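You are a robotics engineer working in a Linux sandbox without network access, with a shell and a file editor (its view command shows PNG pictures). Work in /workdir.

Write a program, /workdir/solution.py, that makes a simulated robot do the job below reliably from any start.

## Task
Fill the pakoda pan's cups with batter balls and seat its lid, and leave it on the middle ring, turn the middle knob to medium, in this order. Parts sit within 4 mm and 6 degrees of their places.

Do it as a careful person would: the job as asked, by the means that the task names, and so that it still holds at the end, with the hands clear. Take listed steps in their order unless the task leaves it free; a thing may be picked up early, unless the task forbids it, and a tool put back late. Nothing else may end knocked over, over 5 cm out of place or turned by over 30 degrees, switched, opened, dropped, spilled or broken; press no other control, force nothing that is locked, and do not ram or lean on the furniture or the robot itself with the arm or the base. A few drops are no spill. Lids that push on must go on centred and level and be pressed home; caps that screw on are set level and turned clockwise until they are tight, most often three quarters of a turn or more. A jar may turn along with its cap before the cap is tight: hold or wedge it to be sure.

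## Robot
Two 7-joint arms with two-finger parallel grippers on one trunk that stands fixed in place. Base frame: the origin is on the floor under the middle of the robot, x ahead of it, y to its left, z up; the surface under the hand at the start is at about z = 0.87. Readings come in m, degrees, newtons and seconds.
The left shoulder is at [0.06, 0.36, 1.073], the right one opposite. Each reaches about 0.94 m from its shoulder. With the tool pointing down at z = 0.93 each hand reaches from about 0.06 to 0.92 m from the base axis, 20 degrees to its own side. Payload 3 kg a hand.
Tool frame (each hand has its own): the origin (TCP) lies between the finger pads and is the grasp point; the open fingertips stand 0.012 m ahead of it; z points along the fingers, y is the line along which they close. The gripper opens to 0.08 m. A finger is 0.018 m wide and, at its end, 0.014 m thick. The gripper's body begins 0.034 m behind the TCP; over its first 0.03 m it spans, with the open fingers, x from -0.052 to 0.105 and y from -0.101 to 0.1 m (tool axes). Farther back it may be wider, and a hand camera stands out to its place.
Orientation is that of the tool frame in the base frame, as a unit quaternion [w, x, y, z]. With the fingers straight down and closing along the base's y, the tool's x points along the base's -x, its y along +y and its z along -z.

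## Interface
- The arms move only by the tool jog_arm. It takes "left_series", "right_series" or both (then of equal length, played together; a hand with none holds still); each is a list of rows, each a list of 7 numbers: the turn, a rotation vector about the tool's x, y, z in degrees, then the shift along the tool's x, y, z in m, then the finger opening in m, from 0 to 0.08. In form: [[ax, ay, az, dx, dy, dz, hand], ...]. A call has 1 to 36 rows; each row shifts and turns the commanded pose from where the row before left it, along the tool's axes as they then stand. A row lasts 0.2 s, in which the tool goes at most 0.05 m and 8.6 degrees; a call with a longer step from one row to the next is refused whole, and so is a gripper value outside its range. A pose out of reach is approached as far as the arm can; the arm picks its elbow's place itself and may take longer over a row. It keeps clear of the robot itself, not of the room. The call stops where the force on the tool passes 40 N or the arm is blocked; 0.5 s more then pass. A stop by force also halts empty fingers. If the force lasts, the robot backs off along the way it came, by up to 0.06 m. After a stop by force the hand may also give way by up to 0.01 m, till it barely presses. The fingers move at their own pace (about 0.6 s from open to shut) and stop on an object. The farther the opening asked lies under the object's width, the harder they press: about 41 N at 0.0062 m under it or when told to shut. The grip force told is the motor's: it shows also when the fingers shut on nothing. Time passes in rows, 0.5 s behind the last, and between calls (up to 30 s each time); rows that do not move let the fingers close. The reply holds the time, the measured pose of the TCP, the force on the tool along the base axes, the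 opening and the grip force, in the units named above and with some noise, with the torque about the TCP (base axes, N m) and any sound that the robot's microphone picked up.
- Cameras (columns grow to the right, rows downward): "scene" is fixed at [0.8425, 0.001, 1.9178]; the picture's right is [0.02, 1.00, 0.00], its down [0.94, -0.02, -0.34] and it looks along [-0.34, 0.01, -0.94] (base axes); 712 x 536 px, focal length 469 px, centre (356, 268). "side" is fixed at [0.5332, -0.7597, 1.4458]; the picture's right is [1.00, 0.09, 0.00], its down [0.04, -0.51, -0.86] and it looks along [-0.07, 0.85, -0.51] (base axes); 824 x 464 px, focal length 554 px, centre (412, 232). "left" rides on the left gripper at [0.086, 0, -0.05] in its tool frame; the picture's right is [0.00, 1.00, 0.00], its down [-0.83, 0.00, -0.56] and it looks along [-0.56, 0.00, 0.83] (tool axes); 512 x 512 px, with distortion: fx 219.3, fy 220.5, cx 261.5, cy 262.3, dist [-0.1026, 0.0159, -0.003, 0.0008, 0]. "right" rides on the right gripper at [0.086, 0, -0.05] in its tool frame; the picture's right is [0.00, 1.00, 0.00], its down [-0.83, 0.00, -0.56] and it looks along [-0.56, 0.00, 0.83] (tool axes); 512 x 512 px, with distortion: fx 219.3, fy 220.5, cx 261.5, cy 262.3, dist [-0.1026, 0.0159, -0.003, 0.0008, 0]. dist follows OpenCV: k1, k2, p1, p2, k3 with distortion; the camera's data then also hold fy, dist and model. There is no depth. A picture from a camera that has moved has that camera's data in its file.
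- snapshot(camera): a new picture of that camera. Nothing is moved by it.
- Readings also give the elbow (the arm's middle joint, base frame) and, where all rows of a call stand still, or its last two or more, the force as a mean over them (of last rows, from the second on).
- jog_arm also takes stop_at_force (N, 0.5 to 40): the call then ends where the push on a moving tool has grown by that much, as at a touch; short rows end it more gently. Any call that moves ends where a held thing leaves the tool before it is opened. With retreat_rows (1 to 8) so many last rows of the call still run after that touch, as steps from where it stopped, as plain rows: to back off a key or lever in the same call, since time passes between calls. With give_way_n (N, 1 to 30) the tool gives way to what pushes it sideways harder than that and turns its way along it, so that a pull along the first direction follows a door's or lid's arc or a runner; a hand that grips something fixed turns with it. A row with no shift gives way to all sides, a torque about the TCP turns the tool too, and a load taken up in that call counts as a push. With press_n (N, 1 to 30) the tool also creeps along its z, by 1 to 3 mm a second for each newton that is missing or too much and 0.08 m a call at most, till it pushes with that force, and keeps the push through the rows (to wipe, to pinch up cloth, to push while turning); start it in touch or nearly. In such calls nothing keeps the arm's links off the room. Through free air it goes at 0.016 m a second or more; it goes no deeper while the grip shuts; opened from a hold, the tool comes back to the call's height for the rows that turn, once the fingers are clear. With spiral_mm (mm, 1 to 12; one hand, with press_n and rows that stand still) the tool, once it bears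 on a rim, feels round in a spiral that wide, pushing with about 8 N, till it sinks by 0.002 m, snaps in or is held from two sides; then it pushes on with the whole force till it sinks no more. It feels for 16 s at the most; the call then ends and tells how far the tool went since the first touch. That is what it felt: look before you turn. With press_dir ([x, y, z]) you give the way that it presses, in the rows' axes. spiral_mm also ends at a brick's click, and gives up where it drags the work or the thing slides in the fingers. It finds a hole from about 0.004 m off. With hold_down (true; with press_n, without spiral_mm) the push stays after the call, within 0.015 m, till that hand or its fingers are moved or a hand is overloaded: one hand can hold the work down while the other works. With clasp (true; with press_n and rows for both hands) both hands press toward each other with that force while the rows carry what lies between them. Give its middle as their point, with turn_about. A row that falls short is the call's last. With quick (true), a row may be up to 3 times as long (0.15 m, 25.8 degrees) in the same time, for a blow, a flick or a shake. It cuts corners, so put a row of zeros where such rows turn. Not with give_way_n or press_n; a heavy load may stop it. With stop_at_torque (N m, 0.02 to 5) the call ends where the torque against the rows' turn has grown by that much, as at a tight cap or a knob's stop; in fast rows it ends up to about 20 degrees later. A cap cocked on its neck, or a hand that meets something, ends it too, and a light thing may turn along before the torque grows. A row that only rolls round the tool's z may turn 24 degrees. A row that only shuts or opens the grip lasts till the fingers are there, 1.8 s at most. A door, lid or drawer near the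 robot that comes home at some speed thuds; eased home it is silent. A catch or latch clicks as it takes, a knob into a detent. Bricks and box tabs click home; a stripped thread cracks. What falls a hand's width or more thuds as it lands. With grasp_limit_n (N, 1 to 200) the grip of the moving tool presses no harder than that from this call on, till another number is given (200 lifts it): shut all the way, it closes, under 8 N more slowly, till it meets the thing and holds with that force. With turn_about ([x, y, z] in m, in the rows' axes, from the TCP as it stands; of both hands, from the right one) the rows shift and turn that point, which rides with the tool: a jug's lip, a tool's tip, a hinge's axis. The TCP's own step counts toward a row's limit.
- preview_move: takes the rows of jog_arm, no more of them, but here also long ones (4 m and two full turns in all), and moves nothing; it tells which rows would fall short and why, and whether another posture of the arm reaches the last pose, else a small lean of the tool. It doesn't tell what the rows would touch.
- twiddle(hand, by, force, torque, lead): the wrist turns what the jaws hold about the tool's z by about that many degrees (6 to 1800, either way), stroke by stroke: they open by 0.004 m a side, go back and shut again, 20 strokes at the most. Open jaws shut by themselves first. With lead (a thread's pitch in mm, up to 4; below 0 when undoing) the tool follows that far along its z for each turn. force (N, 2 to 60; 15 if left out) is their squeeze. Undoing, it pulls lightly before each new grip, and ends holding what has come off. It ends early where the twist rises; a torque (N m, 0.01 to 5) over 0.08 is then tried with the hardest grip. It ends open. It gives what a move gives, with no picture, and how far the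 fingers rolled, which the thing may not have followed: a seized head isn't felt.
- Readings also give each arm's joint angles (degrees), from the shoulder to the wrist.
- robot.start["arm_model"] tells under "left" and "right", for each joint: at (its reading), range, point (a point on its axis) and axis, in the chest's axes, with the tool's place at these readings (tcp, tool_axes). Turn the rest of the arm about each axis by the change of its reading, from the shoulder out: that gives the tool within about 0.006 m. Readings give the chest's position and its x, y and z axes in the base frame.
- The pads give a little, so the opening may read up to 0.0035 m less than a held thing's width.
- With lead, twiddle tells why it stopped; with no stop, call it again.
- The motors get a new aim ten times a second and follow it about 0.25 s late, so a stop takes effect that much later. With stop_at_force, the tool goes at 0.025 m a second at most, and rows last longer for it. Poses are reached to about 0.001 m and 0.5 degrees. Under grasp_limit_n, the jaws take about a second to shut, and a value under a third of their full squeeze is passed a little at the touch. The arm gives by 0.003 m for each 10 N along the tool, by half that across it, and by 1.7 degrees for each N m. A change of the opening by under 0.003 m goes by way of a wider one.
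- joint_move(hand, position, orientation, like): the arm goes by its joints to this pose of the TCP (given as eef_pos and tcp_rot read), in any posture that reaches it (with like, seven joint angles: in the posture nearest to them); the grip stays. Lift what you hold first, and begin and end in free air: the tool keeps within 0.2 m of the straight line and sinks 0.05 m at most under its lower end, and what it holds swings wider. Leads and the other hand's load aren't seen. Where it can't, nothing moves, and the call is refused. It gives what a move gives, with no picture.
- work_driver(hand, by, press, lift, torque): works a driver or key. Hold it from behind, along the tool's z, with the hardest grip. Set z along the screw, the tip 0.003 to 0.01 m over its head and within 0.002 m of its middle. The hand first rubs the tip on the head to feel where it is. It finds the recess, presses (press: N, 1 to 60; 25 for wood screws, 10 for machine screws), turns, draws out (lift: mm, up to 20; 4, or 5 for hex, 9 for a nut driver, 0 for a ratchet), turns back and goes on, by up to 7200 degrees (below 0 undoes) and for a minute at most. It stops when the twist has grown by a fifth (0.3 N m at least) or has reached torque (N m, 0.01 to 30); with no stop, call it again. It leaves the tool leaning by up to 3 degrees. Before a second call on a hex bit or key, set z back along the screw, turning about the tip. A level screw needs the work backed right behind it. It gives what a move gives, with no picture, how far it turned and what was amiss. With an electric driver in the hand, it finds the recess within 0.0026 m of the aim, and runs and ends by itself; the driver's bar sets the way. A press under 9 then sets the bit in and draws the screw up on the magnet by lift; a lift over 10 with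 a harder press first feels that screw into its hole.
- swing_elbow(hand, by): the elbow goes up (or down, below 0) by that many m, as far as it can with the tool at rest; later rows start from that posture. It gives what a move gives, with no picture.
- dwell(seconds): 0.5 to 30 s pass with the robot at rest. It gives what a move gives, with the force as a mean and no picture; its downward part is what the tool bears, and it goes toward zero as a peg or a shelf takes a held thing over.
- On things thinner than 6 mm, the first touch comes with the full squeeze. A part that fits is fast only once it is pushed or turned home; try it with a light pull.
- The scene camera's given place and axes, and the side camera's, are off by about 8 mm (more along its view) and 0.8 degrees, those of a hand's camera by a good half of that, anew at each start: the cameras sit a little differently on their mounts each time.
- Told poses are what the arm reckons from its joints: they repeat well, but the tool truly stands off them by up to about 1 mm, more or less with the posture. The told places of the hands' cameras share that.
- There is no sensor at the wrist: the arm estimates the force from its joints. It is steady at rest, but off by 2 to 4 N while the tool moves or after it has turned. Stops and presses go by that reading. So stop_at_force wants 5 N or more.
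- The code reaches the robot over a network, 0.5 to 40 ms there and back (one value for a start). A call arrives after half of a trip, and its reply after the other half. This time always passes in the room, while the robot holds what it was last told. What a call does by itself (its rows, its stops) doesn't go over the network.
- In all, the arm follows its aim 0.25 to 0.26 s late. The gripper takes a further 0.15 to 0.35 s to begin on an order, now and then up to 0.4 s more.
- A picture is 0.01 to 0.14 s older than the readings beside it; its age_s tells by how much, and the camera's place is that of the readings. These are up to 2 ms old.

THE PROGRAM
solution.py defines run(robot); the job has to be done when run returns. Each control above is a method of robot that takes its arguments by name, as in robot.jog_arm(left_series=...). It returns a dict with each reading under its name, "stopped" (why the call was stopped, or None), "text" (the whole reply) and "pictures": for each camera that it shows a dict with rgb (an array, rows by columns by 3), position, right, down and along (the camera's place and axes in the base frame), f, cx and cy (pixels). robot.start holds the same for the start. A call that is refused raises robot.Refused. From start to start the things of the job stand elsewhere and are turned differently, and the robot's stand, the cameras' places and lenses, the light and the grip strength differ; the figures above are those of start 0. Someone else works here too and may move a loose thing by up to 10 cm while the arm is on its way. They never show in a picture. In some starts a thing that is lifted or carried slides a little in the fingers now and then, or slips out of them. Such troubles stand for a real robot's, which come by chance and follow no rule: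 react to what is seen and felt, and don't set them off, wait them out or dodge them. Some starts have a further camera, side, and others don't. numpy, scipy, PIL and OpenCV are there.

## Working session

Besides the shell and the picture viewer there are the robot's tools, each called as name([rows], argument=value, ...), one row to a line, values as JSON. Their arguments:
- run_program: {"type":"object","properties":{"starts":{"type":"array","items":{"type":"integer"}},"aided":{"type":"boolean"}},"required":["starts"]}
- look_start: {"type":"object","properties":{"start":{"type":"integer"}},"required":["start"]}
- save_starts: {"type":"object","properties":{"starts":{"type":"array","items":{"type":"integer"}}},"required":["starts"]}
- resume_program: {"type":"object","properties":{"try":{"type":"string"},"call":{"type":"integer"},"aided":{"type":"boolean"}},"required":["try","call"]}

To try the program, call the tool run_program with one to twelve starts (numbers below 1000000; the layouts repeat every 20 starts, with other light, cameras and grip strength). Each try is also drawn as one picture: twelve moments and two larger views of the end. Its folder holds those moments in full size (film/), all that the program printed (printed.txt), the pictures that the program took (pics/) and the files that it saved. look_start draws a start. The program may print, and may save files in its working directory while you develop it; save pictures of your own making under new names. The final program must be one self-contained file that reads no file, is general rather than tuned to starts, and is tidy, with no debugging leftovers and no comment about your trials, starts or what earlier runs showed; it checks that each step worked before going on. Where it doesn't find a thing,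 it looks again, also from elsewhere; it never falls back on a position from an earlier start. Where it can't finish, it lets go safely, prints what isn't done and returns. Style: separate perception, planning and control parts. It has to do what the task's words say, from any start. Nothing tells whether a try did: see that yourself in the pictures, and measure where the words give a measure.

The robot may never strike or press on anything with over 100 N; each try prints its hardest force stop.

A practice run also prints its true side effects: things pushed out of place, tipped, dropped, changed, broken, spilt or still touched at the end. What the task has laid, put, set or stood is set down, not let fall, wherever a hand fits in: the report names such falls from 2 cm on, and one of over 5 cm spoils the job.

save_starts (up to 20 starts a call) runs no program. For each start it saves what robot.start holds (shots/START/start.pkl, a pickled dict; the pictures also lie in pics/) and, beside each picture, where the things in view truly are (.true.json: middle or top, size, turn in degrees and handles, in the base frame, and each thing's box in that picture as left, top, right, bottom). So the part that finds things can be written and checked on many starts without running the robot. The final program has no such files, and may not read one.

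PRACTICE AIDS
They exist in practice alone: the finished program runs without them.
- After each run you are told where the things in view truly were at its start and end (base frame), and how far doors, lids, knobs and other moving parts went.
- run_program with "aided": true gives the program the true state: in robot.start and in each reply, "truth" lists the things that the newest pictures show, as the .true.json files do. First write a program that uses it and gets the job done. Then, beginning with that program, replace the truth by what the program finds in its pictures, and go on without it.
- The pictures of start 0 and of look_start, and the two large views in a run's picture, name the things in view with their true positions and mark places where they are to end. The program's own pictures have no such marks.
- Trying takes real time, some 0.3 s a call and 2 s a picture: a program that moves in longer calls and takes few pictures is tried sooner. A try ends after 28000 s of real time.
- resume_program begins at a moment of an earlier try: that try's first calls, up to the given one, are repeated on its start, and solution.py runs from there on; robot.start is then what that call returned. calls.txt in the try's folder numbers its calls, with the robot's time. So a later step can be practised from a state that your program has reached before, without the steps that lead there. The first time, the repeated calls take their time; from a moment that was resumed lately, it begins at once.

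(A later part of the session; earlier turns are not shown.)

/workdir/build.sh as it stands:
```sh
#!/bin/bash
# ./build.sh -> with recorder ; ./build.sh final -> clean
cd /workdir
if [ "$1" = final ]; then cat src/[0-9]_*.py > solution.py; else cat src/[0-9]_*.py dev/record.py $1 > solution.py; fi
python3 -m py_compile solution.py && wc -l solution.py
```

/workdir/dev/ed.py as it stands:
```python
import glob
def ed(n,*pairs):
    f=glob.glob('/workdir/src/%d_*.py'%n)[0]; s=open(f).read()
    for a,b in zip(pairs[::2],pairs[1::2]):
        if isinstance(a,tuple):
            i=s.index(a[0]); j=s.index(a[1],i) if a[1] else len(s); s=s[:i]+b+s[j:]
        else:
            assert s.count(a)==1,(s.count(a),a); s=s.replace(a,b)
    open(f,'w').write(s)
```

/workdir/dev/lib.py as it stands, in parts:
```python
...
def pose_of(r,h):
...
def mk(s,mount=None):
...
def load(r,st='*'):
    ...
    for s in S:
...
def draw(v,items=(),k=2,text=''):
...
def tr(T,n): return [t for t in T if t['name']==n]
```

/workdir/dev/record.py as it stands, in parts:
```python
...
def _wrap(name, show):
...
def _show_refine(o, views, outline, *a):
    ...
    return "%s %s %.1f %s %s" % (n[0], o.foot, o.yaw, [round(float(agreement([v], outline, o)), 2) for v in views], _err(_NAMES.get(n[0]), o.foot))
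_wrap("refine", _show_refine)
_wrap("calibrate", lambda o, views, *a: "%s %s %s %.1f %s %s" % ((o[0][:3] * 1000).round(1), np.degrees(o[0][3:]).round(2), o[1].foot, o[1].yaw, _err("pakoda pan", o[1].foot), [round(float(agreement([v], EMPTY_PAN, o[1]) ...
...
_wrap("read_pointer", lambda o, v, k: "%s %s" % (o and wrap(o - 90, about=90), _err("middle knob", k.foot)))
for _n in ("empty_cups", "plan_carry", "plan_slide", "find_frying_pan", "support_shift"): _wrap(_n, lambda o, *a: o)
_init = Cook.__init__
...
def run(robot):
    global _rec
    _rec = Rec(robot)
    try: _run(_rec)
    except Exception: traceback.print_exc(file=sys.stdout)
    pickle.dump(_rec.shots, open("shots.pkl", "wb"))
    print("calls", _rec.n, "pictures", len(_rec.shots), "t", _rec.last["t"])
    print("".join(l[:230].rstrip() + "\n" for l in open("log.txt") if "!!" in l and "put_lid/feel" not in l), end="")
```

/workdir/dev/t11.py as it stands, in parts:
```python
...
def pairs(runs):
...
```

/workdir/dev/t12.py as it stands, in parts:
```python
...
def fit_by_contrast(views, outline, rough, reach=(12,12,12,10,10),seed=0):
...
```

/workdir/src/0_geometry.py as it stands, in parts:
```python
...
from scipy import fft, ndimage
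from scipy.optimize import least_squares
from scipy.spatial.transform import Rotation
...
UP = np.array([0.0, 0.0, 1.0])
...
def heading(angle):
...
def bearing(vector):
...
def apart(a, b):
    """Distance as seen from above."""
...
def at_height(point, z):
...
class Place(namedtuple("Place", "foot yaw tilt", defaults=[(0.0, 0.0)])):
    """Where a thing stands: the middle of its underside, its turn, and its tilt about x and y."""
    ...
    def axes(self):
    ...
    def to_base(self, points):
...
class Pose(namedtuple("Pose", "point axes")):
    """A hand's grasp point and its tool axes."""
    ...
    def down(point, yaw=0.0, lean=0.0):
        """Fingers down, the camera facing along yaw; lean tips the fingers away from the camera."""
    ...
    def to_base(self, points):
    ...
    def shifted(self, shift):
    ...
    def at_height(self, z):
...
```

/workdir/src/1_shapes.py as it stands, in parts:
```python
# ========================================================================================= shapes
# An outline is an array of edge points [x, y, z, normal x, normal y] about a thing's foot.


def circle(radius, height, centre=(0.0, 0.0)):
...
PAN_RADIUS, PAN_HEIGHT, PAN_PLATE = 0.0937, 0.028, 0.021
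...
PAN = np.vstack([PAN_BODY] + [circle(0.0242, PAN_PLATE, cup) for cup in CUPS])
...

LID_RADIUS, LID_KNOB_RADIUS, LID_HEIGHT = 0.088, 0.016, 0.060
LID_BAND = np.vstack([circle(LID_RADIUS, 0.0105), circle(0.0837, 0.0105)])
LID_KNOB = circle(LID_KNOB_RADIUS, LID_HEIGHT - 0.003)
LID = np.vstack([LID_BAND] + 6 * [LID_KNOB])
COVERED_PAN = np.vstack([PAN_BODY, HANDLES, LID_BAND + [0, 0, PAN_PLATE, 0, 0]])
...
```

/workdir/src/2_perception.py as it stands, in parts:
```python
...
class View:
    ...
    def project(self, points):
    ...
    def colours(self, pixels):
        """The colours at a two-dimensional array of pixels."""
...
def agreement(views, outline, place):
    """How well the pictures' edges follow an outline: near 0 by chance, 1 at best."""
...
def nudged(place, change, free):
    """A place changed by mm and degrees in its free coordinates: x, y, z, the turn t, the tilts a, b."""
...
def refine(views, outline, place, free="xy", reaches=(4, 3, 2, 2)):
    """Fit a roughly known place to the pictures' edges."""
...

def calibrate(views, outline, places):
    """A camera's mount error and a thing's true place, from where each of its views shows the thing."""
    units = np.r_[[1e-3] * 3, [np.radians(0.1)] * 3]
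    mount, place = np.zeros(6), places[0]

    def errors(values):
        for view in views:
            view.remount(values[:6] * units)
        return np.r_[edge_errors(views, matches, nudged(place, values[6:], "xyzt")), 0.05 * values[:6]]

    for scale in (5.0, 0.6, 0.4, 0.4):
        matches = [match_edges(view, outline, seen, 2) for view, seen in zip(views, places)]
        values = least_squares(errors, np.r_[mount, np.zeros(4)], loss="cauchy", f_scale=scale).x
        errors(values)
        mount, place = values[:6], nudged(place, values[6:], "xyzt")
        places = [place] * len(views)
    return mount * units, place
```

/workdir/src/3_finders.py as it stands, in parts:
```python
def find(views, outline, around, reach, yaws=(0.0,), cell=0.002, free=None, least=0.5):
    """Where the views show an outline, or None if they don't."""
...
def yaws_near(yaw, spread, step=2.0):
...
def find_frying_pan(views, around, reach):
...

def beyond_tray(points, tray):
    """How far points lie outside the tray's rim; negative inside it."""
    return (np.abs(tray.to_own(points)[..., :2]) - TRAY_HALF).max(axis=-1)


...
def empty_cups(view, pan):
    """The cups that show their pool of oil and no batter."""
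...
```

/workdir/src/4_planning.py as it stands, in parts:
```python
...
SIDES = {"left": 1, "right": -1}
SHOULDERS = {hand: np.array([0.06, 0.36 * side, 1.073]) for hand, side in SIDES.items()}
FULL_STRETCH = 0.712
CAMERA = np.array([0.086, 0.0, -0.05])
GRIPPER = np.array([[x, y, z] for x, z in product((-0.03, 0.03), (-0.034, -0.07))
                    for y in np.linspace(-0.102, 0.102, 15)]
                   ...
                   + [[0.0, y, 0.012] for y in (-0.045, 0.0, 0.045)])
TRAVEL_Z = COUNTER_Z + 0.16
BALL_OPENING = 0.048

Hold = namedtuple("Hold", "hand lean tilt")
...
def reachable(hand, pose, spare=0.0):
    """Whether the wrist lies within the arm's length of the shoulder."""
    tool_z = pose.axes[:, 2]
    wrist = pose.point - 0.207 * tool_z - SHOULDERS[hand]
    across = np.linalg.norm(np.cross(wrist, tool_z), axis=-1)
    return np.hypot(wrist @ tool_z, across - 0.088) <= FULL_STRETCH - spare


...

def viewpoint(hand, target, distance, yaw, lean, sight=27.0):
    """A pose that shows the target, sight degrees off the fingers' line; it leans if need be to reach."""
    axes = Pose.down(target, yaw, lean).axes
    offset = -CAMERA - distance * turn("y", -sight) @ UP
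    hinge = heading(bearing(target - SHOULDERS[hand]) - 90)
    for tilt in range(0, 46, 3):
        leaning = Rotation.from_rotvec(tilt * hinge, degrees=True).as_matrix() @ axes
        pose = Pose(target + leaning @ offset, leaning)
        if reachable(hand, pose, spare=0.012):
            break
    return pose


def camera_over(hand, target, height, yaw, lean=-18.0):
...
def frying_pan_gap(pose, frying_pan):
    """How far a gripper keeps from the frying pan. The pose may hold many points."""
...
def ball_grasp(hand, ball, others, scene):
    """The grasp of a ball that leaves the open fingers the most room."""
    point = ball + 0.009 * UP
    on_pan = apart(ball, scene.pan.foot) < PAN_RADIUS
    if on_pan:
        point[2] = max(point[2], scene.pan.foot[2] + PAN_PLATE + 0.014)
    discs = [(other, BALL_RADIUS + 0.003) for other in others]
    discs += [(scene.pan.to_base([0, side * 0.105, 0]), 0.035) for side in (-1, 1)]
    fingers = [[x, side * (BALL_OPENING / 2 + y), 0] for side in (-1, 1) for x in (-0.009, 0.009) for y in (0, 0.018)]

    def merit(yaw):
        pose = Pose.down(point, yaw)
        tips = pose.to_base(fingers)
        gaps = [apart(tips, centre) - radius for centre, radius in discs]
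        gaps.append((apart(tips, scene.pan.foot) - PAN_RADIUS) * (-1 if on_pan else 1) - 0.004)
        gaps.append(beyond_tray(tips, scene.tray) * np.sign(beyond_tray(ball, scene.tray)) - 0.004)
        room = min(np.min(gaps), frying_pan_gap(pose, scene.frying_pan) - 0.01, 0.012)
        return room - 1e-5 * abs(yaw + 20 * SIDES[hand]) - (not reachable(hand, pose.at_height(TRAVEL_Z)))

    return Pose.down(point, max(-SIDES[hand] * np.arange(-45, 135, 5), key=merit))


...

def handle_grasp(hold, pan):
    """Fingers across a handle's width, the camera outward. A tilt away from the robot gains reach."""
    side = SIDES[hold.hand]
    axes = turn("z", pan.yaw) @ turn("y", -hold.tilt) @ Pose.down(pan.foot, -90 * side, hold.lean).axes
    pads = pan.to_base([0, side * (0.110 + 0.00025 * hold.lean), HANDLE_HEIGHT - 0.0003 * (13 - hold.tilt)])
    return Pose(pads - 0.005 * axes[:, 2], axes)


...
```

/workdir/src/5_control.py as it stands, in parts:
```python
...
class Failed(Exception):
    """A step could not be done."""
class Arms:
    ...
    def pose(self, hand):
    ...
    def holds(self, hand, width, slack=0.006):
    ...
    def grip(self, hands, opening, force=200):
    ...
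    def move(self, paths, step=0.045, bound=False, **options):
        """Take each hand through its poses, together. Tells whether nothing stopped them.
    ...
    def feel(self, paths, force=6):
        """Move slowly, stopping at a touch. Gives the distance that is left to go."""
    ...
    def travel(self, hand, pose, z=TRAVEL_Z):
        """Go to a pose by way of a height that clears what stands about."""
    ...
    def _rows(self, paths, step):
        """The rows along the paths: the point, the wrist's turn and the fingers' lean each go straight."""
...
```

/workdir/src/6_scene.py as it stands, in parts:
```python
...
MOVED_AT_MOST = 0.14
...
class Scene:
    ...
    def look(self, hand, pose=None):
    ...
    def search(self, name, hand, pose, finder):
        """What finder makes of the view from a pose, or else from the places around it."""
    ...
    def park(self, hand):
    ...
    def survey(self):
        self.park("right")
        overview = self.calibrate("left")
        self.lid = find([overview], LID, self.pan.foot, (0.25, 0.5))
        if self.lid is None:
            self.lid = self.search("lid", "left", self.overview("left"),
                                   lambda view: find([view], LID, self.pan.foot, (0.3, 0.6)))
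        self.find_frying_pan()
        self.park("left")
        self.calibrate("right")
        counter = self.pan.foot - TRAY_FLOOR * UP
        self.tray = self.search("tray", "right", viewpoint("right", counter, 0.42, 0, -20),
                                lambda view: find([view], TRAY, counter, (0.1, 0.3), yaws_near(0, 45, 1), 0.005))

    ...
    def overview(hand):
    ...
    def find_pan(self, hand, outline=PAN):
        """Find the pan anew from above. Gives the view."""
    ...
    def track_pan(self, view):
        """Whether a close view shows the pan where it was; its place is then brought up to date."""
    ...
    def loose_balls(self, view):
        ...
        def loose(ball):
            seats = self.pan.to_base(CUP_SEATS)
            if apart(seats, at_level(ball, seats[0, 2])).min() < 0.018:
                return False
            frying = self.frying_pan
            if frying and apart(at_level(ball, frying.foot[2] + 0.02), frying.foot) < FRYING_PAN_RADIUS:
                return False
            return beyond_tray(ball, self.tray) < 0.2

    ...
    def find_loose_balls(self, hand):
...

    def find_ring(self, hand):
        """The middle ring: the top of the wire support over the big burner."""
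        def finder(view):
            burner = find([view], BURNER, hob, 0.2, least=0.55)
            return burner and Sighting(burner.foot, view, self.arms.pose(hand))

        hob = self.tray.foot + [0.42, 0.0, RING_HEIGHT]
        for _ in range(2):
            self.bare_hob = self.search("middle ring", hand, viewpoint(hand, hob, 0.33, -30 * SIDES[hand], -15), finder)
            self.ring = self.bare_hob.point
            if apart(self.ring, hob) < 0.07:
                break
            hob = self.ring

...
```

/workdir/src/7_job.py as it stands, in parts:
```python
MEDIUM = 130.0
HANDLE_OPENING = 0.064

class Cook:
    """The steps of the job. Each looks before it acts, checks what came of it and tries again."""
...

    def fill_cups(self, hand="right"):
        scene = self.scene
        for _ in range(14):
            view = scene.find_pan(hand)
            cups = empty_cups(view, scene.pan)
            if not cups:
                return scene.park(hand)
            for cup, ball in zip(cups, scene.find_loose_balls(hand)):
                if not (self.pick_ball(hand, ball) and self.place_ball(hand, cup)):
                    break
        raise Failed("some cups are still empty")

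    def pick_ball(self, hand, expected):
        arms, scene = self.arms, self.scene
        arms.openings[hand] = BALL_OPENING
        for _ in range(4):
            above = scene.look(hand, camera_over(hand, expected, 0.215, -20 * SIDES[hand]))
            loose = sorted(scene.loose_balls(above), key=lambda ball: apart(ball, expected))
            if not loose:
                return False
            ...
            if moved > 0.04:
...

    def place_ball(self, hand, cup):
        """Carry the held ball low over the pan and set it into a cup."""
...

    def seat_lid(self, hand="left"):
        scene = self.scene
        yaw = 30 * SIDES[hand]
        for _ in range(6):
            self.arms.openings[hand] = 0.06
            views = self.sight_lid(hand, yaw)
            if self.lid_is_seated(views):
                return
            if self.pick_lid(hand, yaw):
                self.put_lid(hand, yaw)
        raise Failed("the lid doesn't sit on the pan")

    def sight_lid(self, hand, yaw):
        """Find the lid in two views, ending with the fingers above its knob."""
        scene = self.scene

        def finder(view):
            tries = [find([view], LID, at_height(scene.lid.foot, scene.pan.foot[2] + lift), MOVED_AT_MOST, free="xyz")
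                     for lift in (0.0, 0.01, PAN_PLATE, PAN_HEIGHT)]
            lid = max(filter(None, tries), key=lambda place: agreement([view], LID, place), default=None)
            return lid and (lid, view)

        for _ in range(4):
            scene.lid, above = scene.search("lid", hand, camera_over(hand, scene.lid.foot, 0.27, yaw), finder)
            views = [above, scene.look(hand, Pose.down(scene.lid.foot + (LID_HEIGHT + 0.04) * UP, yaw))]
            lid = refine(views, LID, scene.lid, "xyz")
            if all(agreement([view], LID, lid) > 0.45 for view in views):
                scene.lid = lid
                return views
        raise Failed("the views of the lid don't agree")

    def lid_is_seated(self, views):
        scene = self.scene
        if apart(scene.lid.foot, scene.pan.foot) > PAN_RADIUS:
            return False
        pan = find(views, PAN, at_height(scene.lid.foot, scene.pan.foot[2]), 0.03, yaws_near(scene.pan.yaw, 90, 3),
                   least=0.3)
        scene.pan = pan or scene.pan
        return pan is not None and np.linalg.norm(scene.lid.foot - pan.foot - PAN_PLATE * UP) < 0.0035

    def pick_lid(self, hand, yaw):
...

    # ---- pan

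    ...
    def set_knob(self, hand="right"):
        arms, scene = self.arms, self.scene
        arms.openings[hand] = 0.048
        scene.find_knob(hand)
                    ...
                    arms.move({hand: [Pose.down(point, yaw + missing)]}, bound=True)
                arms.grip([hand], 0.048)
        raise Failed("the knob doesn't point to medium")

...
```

```bash
cd /workdir/dev && cat > x2.py <<'E'

def _run(robot):
    cook = Cook(robot); arms = cook.arms
    cook.scene.park("left")
    first = 2
    for y in (-0.1, -0.25, -0.36, -0.45):
        arms.travel("right", camera_over("right", np.array([0.31, y, 0.888]), 0.215, 20))
        for x in (0.26, 0.285, 0.31, 0.335):
            line = []
            for yaw in (-45, -20, 0, 20, 45, 70, 90, 130):
                g = Pose.down([x, y, 0.897], yaw)
                arms.aims["right"] = arms.pose("right")
                rows = arms._rows({"right": [g.shifted(0.055 * UP), g]}, 0.045)["right"]
                o = robot.r.preview_move(right_series=rows)
                bad = "short" in o["text"]
                if first and (first == 2) == bad or (x, y, yaw) == (0.335, -0.1, 90):
                    print({k: v for k, v in o.items() if k != "truth"}); first = max(first - 1, 0)
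                line.append("B" if "robot's body" in o["text"] else "S" if "short by" in o["text"] else ".")
            print(y, x, "".join(line))
E
cd .. && ./build.sh dev/x2.py
cat > dev/t13.py <<'E'
from lib import *
from scipy.optimize import differential_evolution
exec(open('t12.py').read().split("for k,V,t,p in")[0].split("print(scipy.__version__)")[1])
K=2
for r,st in [(8,1),(11,0),(11,17)]:
    S=load(r,st)
    for i,s in enumerate(S):
        if 'put_lid' not in s['tag']: continue
        v=mk(s); t=tr(s['truth'],'glass lid')[0]; c=np.array(t['centre']); h=pose_of(s['last'],'left')
        rough=Place(h.point-0.054*UP,0)
        print(r,st,i,t['tilt'],end='')
        for B in (LID_BAND,W):
            p=find([v],B,rough.foot,0.01,cell=0.001); print(' |',p and ((p.to_base([0,0,.03])-c)*1000).round(1),end='')
        for B in (W,):
            p,sc=fit_by_contrast([v],B,rough); print(' |',((p.to_base([0,0,.03])-c)*1000).round(1),np.round(p.tilt,1),round(sc,2),round(agreement([v],B,p),2),end='')
            p=refine([v],B,p,'xyzab',(2,2)); print(' |',((p.to_base([0,0,.03])-c)*1000).round(1),np.round(p.tilt,1),round(agreement([v],B,p),2),end='')
        print()
E
cd dev && python3 t13.py
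```

```text
1222 solution.py
8 1 43 0 | [ 0.4  0.4 -3. ] | [ 0.4  0.6 -3. ] | [-1.7  0.2 -0.6] [ 0.7 -2.1] 0.3 0.61 | [-1.2  0.8  0.2] [ 0.4 -1.8] 0.65
11 0 41 0 | [-0.8 -0.4 -0.6] | [-0.1 -0.2 -0.6] | [-2.   1.5  1.3] [-1.3  0.6] 0.27 0.52 | [-1.4 -0.3  0.6] [-0.4  0.3] 0.59
11 0 44 0 | [-0.  -0.7  5.6] | [ 0.3 -0.2  5.6] | [-1.  -0.5  1.2] [-0.5  0. ] 0.26 0.63 | [-0.8 -1.   1.2] [-0.2 -0.2] 0.63
11 0 47 0 | [-1.1  0.   4.3] | [-1.9 -0.2  4.3] | [-3.5 -0.1 -0.1] [ 0.2 -2. ] 0.27 0.63 | [-2.  -0.9  0.5] [ 0.5 -0.9] 0.64
11 0 50 0 | [-0.3 -0.1  5.2] | [0.1 0.3 5.2] | [-3.2  0.4 -0.5] [-0.3 -2.2] 0.26 0.64 | [-1.7 -0.2  0.1] [ 0.  -1.2] 0.65
11 0 55 0 | [-0.1  0.3  5.5] | [0.2 0.6 5.5] | [-3.2  0.8 -0.1] [-0.3 -2.2] 0.28 0.61 | [-1.6 -0.2  0.4] [ 0.4 -1.4] 0.67
11 0 58 0 | [0.1 0.5 4.8] | [-0.9  0.6  4.8] | [-2.5  0.9 -0.5] [-0.1 -1.5] 0.28 0.61 | [-1.  -0.  -0.1] [ 0.4 -0.6] 0.67
11 17 49 0 | [-0.4 -0.7  0.7] | [ 0.1 -0.3  0.7] | [-2.4  1.5  1.6] [-1.2 -0.4] 0.26 0.52 | [-1.7  1.2  1.6] [-1.  -0.3] 0.59
11 17 52 0 | [4.3 1.5 7.4] | [4.7 1.7 7.4] | [-0.9  0.4  1.3] [-0.6  0. ] 0.28 0.61 | [-0.8  0.1  0.6] [-0.2 -0.9] 0.66
11 17 59 3 | [-1.5 -1.6  1.6] | [-2.6 -0.9  1.6] | [-1.8 -2.5 -7.2] [-3.1 -1.9] 0.25 0.55 | [-1.4 -2.9 -6.9] [-2.3 -1.6] 0.58
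11 17 62 0 | [3.6 1.9 6.6] | [3.7 1.8 6.6] | [-1.5 -0.2  0.7] [-0.2 -0.2] 0.28 0.61 | [-1.5 -0.1  0.4] [-0.2 -0.8] 0.64
11 17 65 3 | [ 0.7 -2.8 -1.1] | [-0.5 -2.7 -1.1] | [ 0.8 -1.2 -7. ] [-4.3 -0.7] 0.26 0.5 | [ 0.4 -1.2 -7.2] [-4.3 -1. ] 0.52
11 17 68 1 | [4.  0.8 6.3] | [5.1 1.5 6.3] | [-2.3  1.   1. ] [-1.3 -0.8] 0.28 0.52 | [-1.5  0.6  0.8] [-1.2 -0.8] 0.6
```

run_program(starts=[6], aided=true)

```text
start 6: the program ran to its end; ended at 13 s after 133 calls; force stops 0; side effects: none; picture: runs/012_start6/film.png
truly, at the start (base frame, m): middle ring top [0.844, -0.046, 0.916], turned -90.0 degrees; pakoda pan middle [0.408, -0.039, 0.888], turned -91.0 degrees; batter ball middle [0.37, -0.223, 0.888], turned -91.0 degrees; batter ball middle [0.48, -0.234, 0.888], turned 29.0 degrees; batter ball middle [0.351, -0.282, 0.888], turned -30.0 degrees; batter ball middle [0.311, -0.367, 0.888], turned -168.0 degrees; batter ball middle [0.498, -0.359, 0.888], turned 94.0 degrees; batter ball middle [0.498, -0.292, 0.888], turned -97.0 degrees; batter ball middle [0.404, -0.349, 0.888], turned -133.0 degrees; glass lid middle [0.412, 0.216, 0.904], turned -91.0 degrees; middle knob middle [0.588, -0.256, 0.904], turned to 0.0 degrees (shut 0.0, open 160.0); pakoda middle [0.698, 0.148, 0.933], turned 43.0 degrees; frying pan middle [0.704, 0.124, 0.948], turned -114.0 degrees; pakoda middle [0.688, 0.194, 0.933], turned 82.0 degrees; pakoda middle [0.734, 0.176, 0.932], turned 129.0 degrees; pakoda middle [0.712, 0.236, 0.932], turned -27.0 degrees
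truly, at the end (base frame, m): middle ring top [0.844, -0.046, 0.916], turned -90.0 degrees; pakoda pan middle [0.408, -0.039, 0.888], turned -91.0 degrees; batter ball middle [0.37, -0.223, 0.888], turned -91.0 degrees; batter ball middle [0.48, -0.234, 0.888], turned 29.0 degrees; batter ball middle [0.351, -0.282, 0.888], turned -30.0 degrees; batter ball middle [0.311, -0.367, 0.888], turned -168.0 degrees; batter ball middle [0.498, -0.359, 0.888], turned 94.0 degrees; batter ball middle [0.498, -0.292, 0.888], turned -97.0 degrees; batter ball middle [0.404, -0.349, 0.888], turned -133.0 degrees; glass lid middle [0.412, 0.216, 0.904], turned -91.0 degrees; middle knob middle [0.588, -0.256, 0.904], turned to 0.0 degrees (shut 0.0, open 160.0); front right knob middle [0.588, -0.412, 0.904], turned to 0.0 degrees (shut 0.0, open 160.0); back right knob middle [0.588, -0.334, 0.904], turned to 0.0 degrees (shut 0.0, open 160.0); paper towel middle [0.415, -0.67, 0.87], its own corners [[0.308, -0.589, 0.871], [0.334, -0.777, 0.87], [0.522, -0.751, 0.87], [0.496, -0.563, 0.87]], 100% lying open; back left knob middle [0.588, -0.178, 0.904], turned to 0.0 degrees (shut 0.0, open 160.0); small burner cap middle [0.733, -0.308, 0.906], turned -90.0 degrees
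truly, parts that move: middle knob turns from 0 (shut) to 160 (open) degrees: 0 at the start, 0 to 0 on the way, 0 at the end; back right knob turns from 0 (shut) to 160 (open) degrees: 0 at the start, 0 to 0 on the way, 0 at the end; front right knob turns from 0 (shut) to 160 (open) degrees: 0 at the start, 0 to 0 on the way, 0 at the end; back left knob turns from 0 (shut) to 160 (open) degrees: 0 at the start, 0 to 0 on the way, 0 at the end; front left knob turns from 0 (shut) to 160 (open) degrees: 160 at the start, 160 to 160 on the way, 160 at the end
-0.1 0.26 ........
-0.1 0.285 ........
-0.1 0.31 ........
{'stopped': None, 'text': 'every row is in reach', 'every row is in reach': '', 'pictures': {}}
{'stopped': None, 'text': 'every row is in reach', 'every row is in reach': '', 'pictures': {}}
-0.1 0.335 ........
-0.25 0.26 SSSSSSSB
-0.25 0.285 SSSSSSSS
-0.25 0.31 ........
-0.25 0.335 ........
-0.36 0.26 SSBSSSSB
-0.36 0.285 SSBBSBSB
-0.36 0.31 SSSSSSSS
-0.36 0.335 ........
-0.45 0.26 SBBBSSBB
-0.45 0.285 SSSSSSSS
-0.45 0.31 ........
-0.45 0.335 ........
calls 5 pictures 0 t 12.8
```

```bash
cd /workdir/dev && cat > t13.py <<'E'
from lib import *
from scipy.optimize import differential_evolution
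exec(open('t12.py').read().split("for k,V,t,p in")[0].split("print(scipy.__version__)")[1])
K=2
for r,st in [(8,1),(11,0),(11,17)]:
    S=load(r,st)
    for i,s in enumerate(S):
        if 'put_lid' not in s['tag']: continue
        v=mk(s); t=tr(s['truth'],'glass lid')[0]; c=np.array(t['centre']); h=pose_of(s['last'],'left')
        rough=Place(h.point-0.054*UP,0)
        print(r,st,i,t['tilt'],end='')
        e=lambda p:((p.to_base([0,0,.03])-c)*1000).round(1)
        p,sc=fit_by_contrast([v],W,rough,(10,10,10,0,0)); print(' |',e(p),round(sc,2),round(agreement([v],W,p),2),end='')
        for fr in ('xy','xyz'):
            q=refine([v],W,p,fr,(2,2)); print(' |',e(q),round(agreement([v],W,q),2),end='')
        print()
    print([t['tilt'] for t in tr(S[-1]['truth'],'batter ball')])
S=load(11,17); v=mk(S[49]); cv2.imwrite('/workdir/v/a.png',draw(v))
E
python3 t13.py
```

```text
8 1 43 0 | [-0.1  0.5  1. ] 0.29 0.61 | [-0.3  0.5  1. ] 0.6 | [-0.3  0.5  1. ] 0.6
[0, 0, 0, 0, 0, 0, 0]
11 0 41 0 | [-2.2 -0.4  0.8] 0.25 0.55 | [-1.4 -0.6  0.8] 0.58 | [-1.4 -0.7  0.5] 0.6
11 0 44 0 | [-1.1 -1.   1.2] 0.26 0.61 | [-0.7 -1.2  1.2] 0.61 | [-0.7 -1.2  1.2] 0.61
11 0 47 0 | [-1.3 -0.5  0.8] 0.27 0.65 | [-1.5 -0.9  0.8] 0.61 | [-1.5 -0.9  1. ] 0.62
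11 0 50 0 | [-1.3 -0.4  0.8] 0.26 0.62 | [-1.  -0.6  0.8] 0.6 | [-1.  -0.6  0.8] 0.61
11 0 55 0 | [-0.6 -0.2  0.8] 0.26 0.64 | [-0.8 -0.6  0.8] 0.6 | [-0.8 -0.5  1. ] 0.6
11 0 58 0 | [-1.4  0.7  0.4] 0.26 0.61 | [-0.7 -0.   0.4] 0.66 | [-0.7  0.   0.2] 0.65
[0, 0, 0, 0, 0, 0, 0]
11 17 49 0 | [-0.5 -0.5  1.1] 0.25 0.62 | [ 0.2 -0.3  1.1] 0.67 | [ 0.2 -0.3  1.1] 0.66
11 17 52 0 | [-0.7 -0.2  1.1] 0.28 0.59 | [-0.1 -1.   1.1] 0.57 | [-0.1 -1.   1.1] 0.56
11 17 59 3 | [-3.6 -1.3 -0.1] 0.24 0.51 | [-3.3 -1.4 -0.1] 0.5 | [-3.3 -1.4  0. ] 0.51
11 17 62 0 | [-1.4 -0.4  0.8] 0.28 0.6 | [-0.9 -0.4  0.8] 0.6 | [-0.9 -0.4  0.8] 0.61
11 17 65 3 | [-2.1 -2.  -0.4] 0.22 0.49 | [-1.9 -1.6 -0.4] 0.54 | [-1.8 -1.9 -0.1] 0.51
11 17 68 1 | [-0.8 -1.3  1.1] 0.26 0.6 | [-0.5 -1.6  1.1] 0.59 | [-0.5 -1.5  1.5] 0.58
[0, 0, 0, 0, 0, 0, 0]
```

View /workdir/v/a.png

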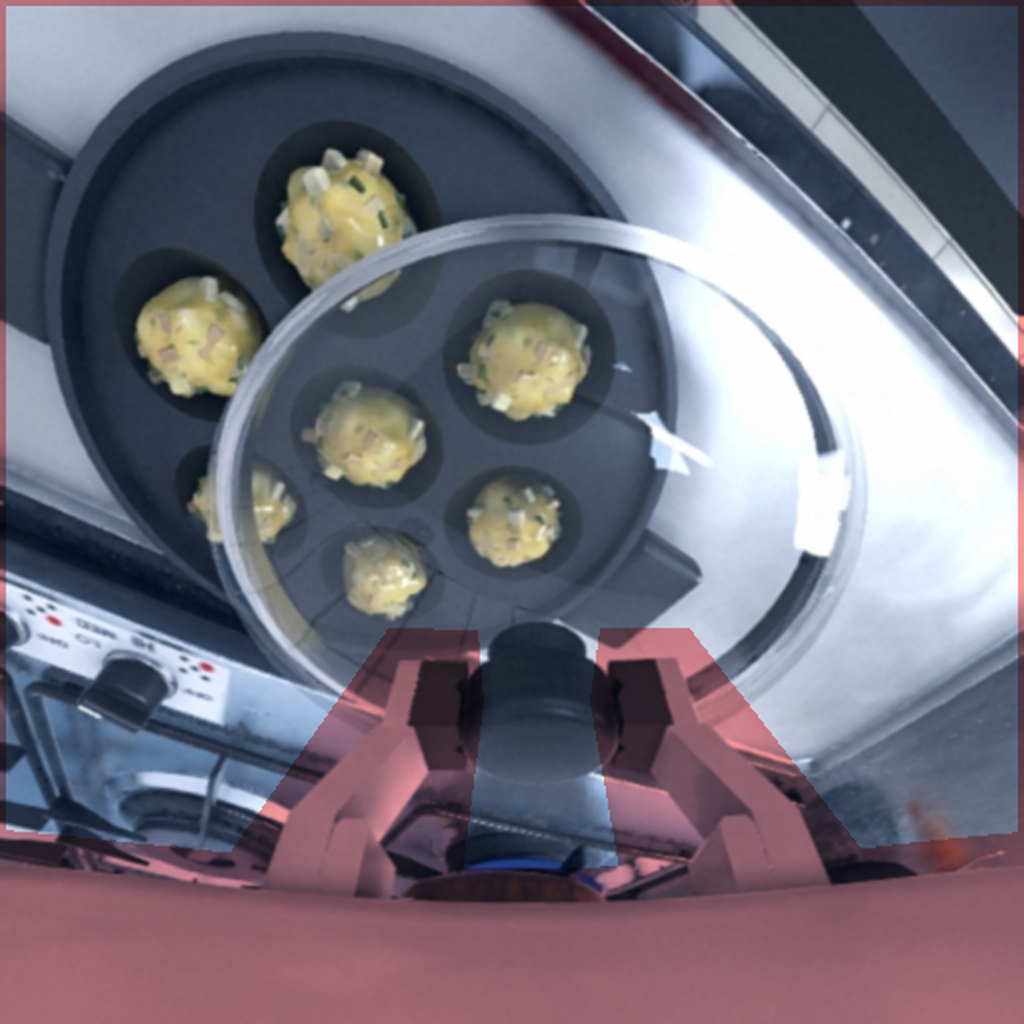

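```bash
cd /workdir/dev && python3 - <<'E'
from ed import ed
ed(0,"from scipy.optimize import least_squares","from scipy.optimize import differential_evolution, least_squares")
ed(1,"# An outline is an array of edge points [x, y, z, normal x, normal y] about a thing's foot.",
"# An outline is an array of edge points [x, y, z, normal x, normal y] about a thing's foot.\n# The lid's normals point to the brighter side: onto its steel band, and off its dark knob.",
"LID_BAND = np.vstack([circle(LID_RADIUS, 0.0105), circle(0.0837, 0.0105)])","LID_BAND = np.vstack([circle(LID_RADIUS, 0.010) * [1, 1, 1, -1, -1], circle(0.083, 0.0105)])",
"LID_RADIUS, LID_KNOB_RADIUS, LID_HEIGHT = 0.088,","LID_RADIUS, LID_KNOB_RADIUS, LID_HEIGHT = 0.0886,",
"6 * [LID_KNOB]","3 * [LID_KNOB]")
ed(2,"def calibrate(views",'''def refine_by_contrast(views, outline, place, shift, tilt):
    """The place, within shift mm and tilt degrees, where the pictures brighten most along the normals."""
    points, across = outline[::2, :3], 0.002 * np.pad(outline[::2, 3:], ((0, 0), (0, 1)))
    probes = np.vstack([points + across, points - across]) @ place.axes.T

    def darkening(changes):
        tilts = Rotation.from_rotvec(np.pad(changes[3:].T, ((0, 0), (0, 1))), degrees=True)
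        spots = place.foot + changes[:3].T[:, None] / 1000 + probes @ tilts.inv().as_matrix()
        lights = [np.split(view.colours(view.project(spots)).mean(axis=2), 2, axis=1) for view in views]
        return sum(np.tanh(2 * (behind - ahead) / (behind + ahead + 20)).mean(axis=1) for ahead, behind in lights)

    fit = differential_evolution(darkening, 3 * [(-shift, shift)] + 2 * [(-tilt, tilt)], popsize=40, maxiter=80,
                                 tol=0.002, seed=0, polish=False, vectorized=True, updating="deferred")
    return nudged(place, fit.x, "xyzab")


def calibrate(views''')
ed(3,"def beyond_tray",'''def find_lid(view, around, reach):
    """Roughly where the lid lies, be it on the tray, on the pan or partly on each."""
    tries = [find([view], LID, around + lift * UP, reach, free="xyz", least=0.35) for lift in (0, 0.01, 0.02, 0.03)]
    return max(filter(None, tries), key=lambda place: agreement([view], LID, place), default=None)


def lid_is_seated(views, pan):
    seat = pan.foot + PAN_PLATE * UP
    band = find(views, LID_BAND, seat, 0.006, cell=0.001, least=0.7)
    return band is not None and apart(band.foot, seat) < 0.003


def beyond_tray''')
ed(4,"FULL_STRETCH = 0.712","FULL_STRETCH, FULL_FOLD = 0.712, 0.285",
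"def viewpoint(",'''def from_above(hand, point, yaw):
    """Fingers down at a point; near the shoulder the hand leans out, as the arm can't fold that far."""
    lean = np.arcsin(np.clip((FULL_FOLD - apart(point, SHOULDERS[hand])) / WRIST_BACK, 0, 0.5))
    hinge = heading(bearing(point - SHOULDERS[hand]) + 90)
    return Pose(point, Rotation.from_rotvec(lean * hinge).as_matrix() @ Pose.down(point, yaw).axes)


def viewpoint(''',
"pose.point - 0.207 * tool_z","pose.point - WRIST_BACK * tool_z",
"across - 0.088)","across - WRIST_ASIDE)",
"CAMERA = ","WRIST_BACK, WRIST_ASIDE = 0.207, 0.088\nCAMERA = ",
'''        pose = Pose.down(point, yaw)
        tips''','''        pose = from_above(hand, point, yaw)
        tips''',
'''        room = min(np.min(gaps), frying_pan_gap(pose, scene.frying_pan) - 0.01, 0.012)''',
'''        headroom = pose.to_base(GRIPPER_BODY)[:, 2].min() - point[2] - 0.008
        room = min(np.min(gaps), headroom, frying_pan_gap(pose, scene.frying_pan) - 0.01, 0.012)''',
"    return Pose.down(point, max(","    return from_above(hand, point, max(",
("GRIPPER = ","TRAVEL_Z"),'''GRIPPER_BODY = np.array(list(product((-0.03, 0.03), np.linspace(-0.102, 0.102, 15), (-0.034, -0.07)))
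                        + list(product((-0.052, 0.07, 0.09, 0.105), (-0.02, 0.02), (-0.034,))))
GRIPPER = np.vstack([GRIPPER_BODY, [[0.0, y, 0.012] for y in (-0.045, 0.0, 0.045)]])
''',
"def handle_grasp(",'''def lid_grasp(lid, yaw):
    """Fingers at the lid's knob, along its axis if it is plainly tilted."""
    stance = Place(lid.foot, 0.0, lid.tilt) if np.hypot(*lid.tilt) > 2 else Place(lid.foot, 0.0)
    return Pose(lid.to_base(LID_GRIP * UP), stance.axes @ Pose.down(lid.foot, yaw).axes)


def handle_grasp(''',
"BALL_OPENING = 0.048","BALL_OPENING = 0.048\nLID_GRIP = LID_HEIGHT - 0.006")
ed(6,('''        self.lid = find([overview]''','''        self.find_frying_pan()'''),'''        self.lid = find([overview], LID, self.pan.foot, (0.25, 0.5))
        if self.lid is None:
            self.lid = self.search("lid", "left", self.overview("left"),
                                   lambda view: find_lid(view, self.pan.foot, (0.3, 0.6)))
''',
"            return beyond_tray(ball, self.tray) < 0.2","            return beyond_tray(ball, self.tray) < 0.25 and ball[0] > self.tray.foot[0] - 0.2",
"    def find_ring(",'''    def find_lid(self, hand, yaw):
        """Find the lid in two views, ending with the fingers above its knob. Tells whether it is seated."""
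        def finder(view):
            lid = find_lid(view, at_height(self.lid.foot, self.pan.foot[2]), 2 * MOVED_AT_MOST)
            return lid and (lid, view)

        for _ in range(5):
            before = self.lid.foot
            self.lid, above = self.search("lid", hand, camera_over(hand, before, 0.27, yaw), finder)
            if apart(self.lid.foot, before) > 0.04:
                continue
            views = [above, self.look(hand, from_above(hand, self.lid.foot + (LID_HEIGHT + 0.04) * UP, yaw))]
            lid = refine_by_contrast(views, LID, self.lid, shift=15, tilt=14)
            if all(agreement([view], LID, lid) > 0.45 for view in views):
                self.lid = lid
                pan = find(views, PAN, at_height(lid.foot, self.pan.foot[2]), 0.01, yaws_near(self.pan.yaw, 90, 3))
                self.pan = pan or self.pan
                return pan is not None and lid_is_seated(views, pan)
        raise Failed("the views of the lid don't agree")

    def find_ring(''')
ed(7,('''    def fill_cups''','''    def pick_ball'''),'''    def fill_cups(self, hand="right"):
        scene = self.scene
        for _ in range(12):
            view = scene.find_pan(hand)
            cups = empty_cups(view, scene.pan)
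            if not cups:
                return scene.park(hand)
            for ball in scene.find_loose_balls(hand):
                if cups and self.pick_ball(hand, ball) and not self.place_ball(hand, cups.pop(0)):
                    break
        raise Failed("some cups are still empty")

''',
('''    def seat_lid''','''    # ---- pan'''),'''    def seat_lid(self, hand="left"):
        yaw = 30 * SIDES[hand]
        for _ in range(7):
            self.arms.openings[hand] = LID_OPENING
            if self.scene.find_lid(hand, yaw):
                return
            if self.pick_lid(hand, yaw):
                self.put_lid(hand, yaw)
        raise Failed("the lid doesn't sit on the pan")

    def pick_lid(self, hand, yaw):
        grasp = lid_grasp(self.scene.lid, yaw)
        if self.arms.feel({hand: [grasp.shifted(-0.03 * grasp.axes[:, 2]), grasp]}) > 0.004:
            return False
        self.arms.grip([hand], 0.0)
        if self.arms.holds(hand, 2 * LID_KNOB_RADIUS):
            return True
        self.arms.grip([hand], LID_OPENING)
        return False

    def put_lid(self, hand, yaw):
        """Carry the held lid low to the pan, see both in one view and press the lid home."""
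        arms, scene = self.arms, self.scene
        carry_z = scene.pan.foot[2] + 0.048 + LID_GRIP
        for _ in range(4):
            lookout = Pose.down(at_height(scene.pan.foot + [0, 0.06 * SIDES[hand], 0], carry_z), yaw)
            here = arms.pose(hand)
            arms.move({hand: [here.at_height(max(here.point[2], carry_z)), lookout]}, step=0.025)
            if not arms.holds(hand, 2 * LID_KNOB_RADIUS):
                return
            view = scene.look(hand)
            if not scene.track_pan(view):
                scene.find_pan(hand)
                continue
            here = arms.pose(hand)
            lid = refine_by_contrast([view], LID_BAND, Place(here.point - LID_GRIP * UP, 0.0), shift=12, tilt=0)
            lid = refine([view], LID_BAND, lid, reaches=(2, 2))
            scene.lid = Place(scene.pan.foot + PAN_PLATE * UP, 0.0)
            home = Pose.down(here.point + scene.lid.foot - lid.foot - 0.0005 * UP, yaw)
            if arms.move({hand: [home.at_height(carry_z)]}, step=0.02) and arms.feel({hand: [home]}, force=9) < 0.006:
                break
        self.let_go([hand], LID_OPENING)

''',
"HANDLE_OPENING = 0.064","LID_OPENING, HANDLE_OPENING, KNOB_OPENING = 0.06, 0.064, 0.048",
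"arms.openings[hand] = 0.048","arms.openings[hand] = KNOB_OPENING",
"arms.grip([hand], 0.048)","arms.grip([hand], KNOB_OPENING)")
E
cat > t12.py <<'E'
from lib import *
from t11 import pairs
for k,V,t,p in pairs(eval(sys.argv[1])):
    c=np.array(t['centre']); t0=time.time()
    r=find_lid(V[0],at_height(c+[.02,.03,0],0.874),0.28)
    pl=refine_by_contrast(V,LID,r,15,14)
    print(k,t['tilt'],((pl.to_base([0,0,0.03])-c)*1000).round(1),np.round(pl.tilt,1),[round(float(agreement([v],LID,pl)),2) for v in V],end=' ')
    pan=find(V,PAN,at_height(pl.foot,0.874),0.01,yaws_near(0,90,3))
    if pan:
        b=find(V,LID_BAND,pan.foot+PAN_PLATE*UP,0.006,cell=0.001,least=0)
        print('pan %.2f band %.2f off %.1f'%(agreement(V,PAN,pan),agreement(V,LID_BAND,b),1000*apart(b.foot,pan.foot)),lid_is_seated(V,pan),end='')
    print(' t %.1f'%(time.time()-t0))
E
python3 t12.py "[(11,0),(11,17)]"; python3 - <<'E'
from lib import *
S=load(8,1)
for i,s in enumerate(S):
    if 'lid' in s['tag']: print(i,s['tag'],pose_of(s['last'],'left').axes[2,2])
E
```

```text
(11, 0, 39) 0 [-0.7 -0.  -0.5] [ 0.4 -0.3] [0.79, 0.77]  t 1.7
(11, 0, 42) 0 [-2.  -0.9 -0.9] [ 0.1 -1.8] [0.76, 0.81] pan 0.69 band 0.95 off 1.2 True t 1.7
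(11, 0, 45) 0 [-1.4 -0.2 -1. ] [ 0.2 -1.6] [0.78, 0.8] pan 0.70 band 0.95 off 1.4 True t 1.7
(11, 0, 48) 0 [-1.6 -1.7 -1.2] [ 0.9 -1.8] [0.78, 0.8] pan 0.70 band 0.96 off 1.1 True t 1.6
(11, 0, 51) 0 [-0.8 -0.7 -1. ] [ 0.3 -1.4] [0.81, 0.84] pan 0.71 band 0.94 off 0.3 True t 1.6
(11, 0, 53) 0 [-1.2 -0.9 -0.7] [ 0.3 -1.5] [0.83, 0.81] pan 0.70 band 0.95 off 0.4 True t 1.6
(11, 0, 56) 0 [-1.  -1.2 -1. ] [ 0.7 -1.4] [0.79, 0.81] pan 0.69 band 0.96 off 1.1 True t 1.7
(11, 17, 47) 0 [-1.  -0.8 -0.1] [ 0.4 -0.5] [0.78, 0.73]  t 1.9
(11, 17, 50) 0 [-1.6 -0.4 -0.2] [-0.6 -1.2] [0.81, 0.76] pan 0.76 band 0.95 off 1.2 True t 1.6
(11, 17, 53) 3 [ 0.6 -1.9 -0.1] [-0.5  2.8] [0.75, 0.74] pan 0.74 band 0.73 off 4.6 False t 1.8
(11, 17, 55) 3 [ 0.7 -1.9 -0.2] [-0.5  2.8] [0.78, 0.79] pan 0.73 band 0.74 off 4.8 False t 1.8
(11, 17, 57) 3 [ 0.  -1.8 -0.8] [-0.3  2.1] [0.78, 0.66] pan 0.74 band 0.74 off 4.9 False t 1.7
(11, 17, 60) 0 [-0.9 -0.3 -0.1] [-0.7 -1.3] [0.79, 0.76] pan 0.77 band 0.93 off 1.7 True t 1.4
(11, 17, 63) 3 [-0.2 -1.8 -0.1] [-1.3  1.9] [0.74, 0.63] pan 0.72 band 0.74 off 6.7 False t 1.4
(11, 17, 66) 0 [-1.6 -0.3  0.4] [-0.7 -1.4] [0.82, 0.76] pan 0.79 band 0.91 off 2.3 True t 1.6
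41 seat_lid/sight_lid -0.9999980004758868
42 seat_lid/sight_lid -0.9999960009557719
43 seat_lid/put_lid -0.9999820044269109
44 seat_lid/sight_lid -0.9999960009557719
45 seat_lid/sight_lid -0.9999960009557719
```

```bash
cd /workdir/dev && python3 - <<'E'
from ed import ed
ed(3,"cell=0.001, least=0.7)","cell=0.001, least=0.75)","seat) < 0.003\n","seat) < 0.0032\n")
ed(7,('''        for _ in range(4):
            lookout = Pose.down(at_height(scene.pan.foot + [0, 0.06''','''    # ---- pan'''),'''        for _ in range(4):
            lookout = Pose.down(at_height(scene.pan.foot + [0, 0.06 * SIDES[hand], 0], carry_z), yaw)
            here = arms.pose(hand)
            arms.move({hand: [here.at_height(max(here.point[2], carry_z)), lookout]}, step=0.025)
            if not arms.holds(hand, 2 * LID_KNOB_RADIUS):
                return
            view = scene.look(hand)
            if scene.track_pan(view):
                break
            scene.find_pan(hand)
        else:
            raise Failed("the pan isn't to be seen under the lid")
        here = arms.pose(hand)
        held = refine_by_contrast([view], LID_BAND, Place(here.point - LID_GRIP * UP, 0.0), shift=12, tilt=0)
        held = refine([view], LID_BAND, held, reaches=(2, 2))
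        scene.lid = Place(scene.pan.foot + PAN_PLATE * UP, 0.0)
        home = Pose.down(here.point + scene.lid.foot - held.foot - 0.0005 * UP, yaw)
        if arms.move({hand: [home.at_height(carry_z)]}, step=0.02):
            arms.feel({hand: [home]}, force=9)
        arms.grip([hand], LID_OPENING)

''')
s=open('record.py').read()
s=s.replace('"support_shift"):','"support_shift", "lid_is_seated"):').replace('_wrap("refine", _show_refine)','_wrap("refine", _show_refine); _wrap("refine_by_contrast", lambda o, *a: _show_refine(o, *a) + " est %s" % np.round(o.tilt, 1))')
s=s.replace('''print("".join(l[:230].rstrip() + "\\n" for l in open("log.txt") if "!!" in l and "put_lid/feel" not in l), end="")''','''print("".join([l[:130].rstrip() + "\\n" for l in open("log.txt") if "!!" in l][:4]), end="")''')
open('record.py','w').write(s)
E
python3 - <<'E'
from lib import *
S=load(8,1)
for i in (41,44):
    V=[mk(S[i]),mk(S[i+1])]; c=np.array(tr(S[i]['truth'],'glass lid')[0]['centre'])
    r=find_lid(V[0],at_height(c+[.02,.03,0],0.874),0.28); pl=refine_by_contrast(V,LID,r,15,14)
    print(((pl.to_base([0,0,0.03])-c)*1000).round(1),np.round(pl.tilt,1),[round(float(agreement([v],LID,pl)),2) for v in V])
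    pan=find(V,PAN,at_height(pl.foot,0.874),0.01,yaws_near(0,90,3))
    if pan:
        b=find(V,LID_BAND,pan.foot+PAN_PLATE*UP,0.006,cell=0.001,least=0)
        print('pan %.2f band %.2f off %.1f'%(agreement(V,PAN,pan),agreement(V,LID_BAND,b),1000*apart(b.foot,pan.foot)),lid_is_seated(V,pan))
E
cd .. && ./build.sh && nproc
```

```text
[ 0.3  0.5 -0.3] [ 0.5 -0.8] [0.8, 0.77]
[-0.5 -1.  -0.3] [ 1.3 -1.4] [0.78, 0.73]
pan 0.78 band 0.94 off 1.8 True
1237 solution.py
2
```

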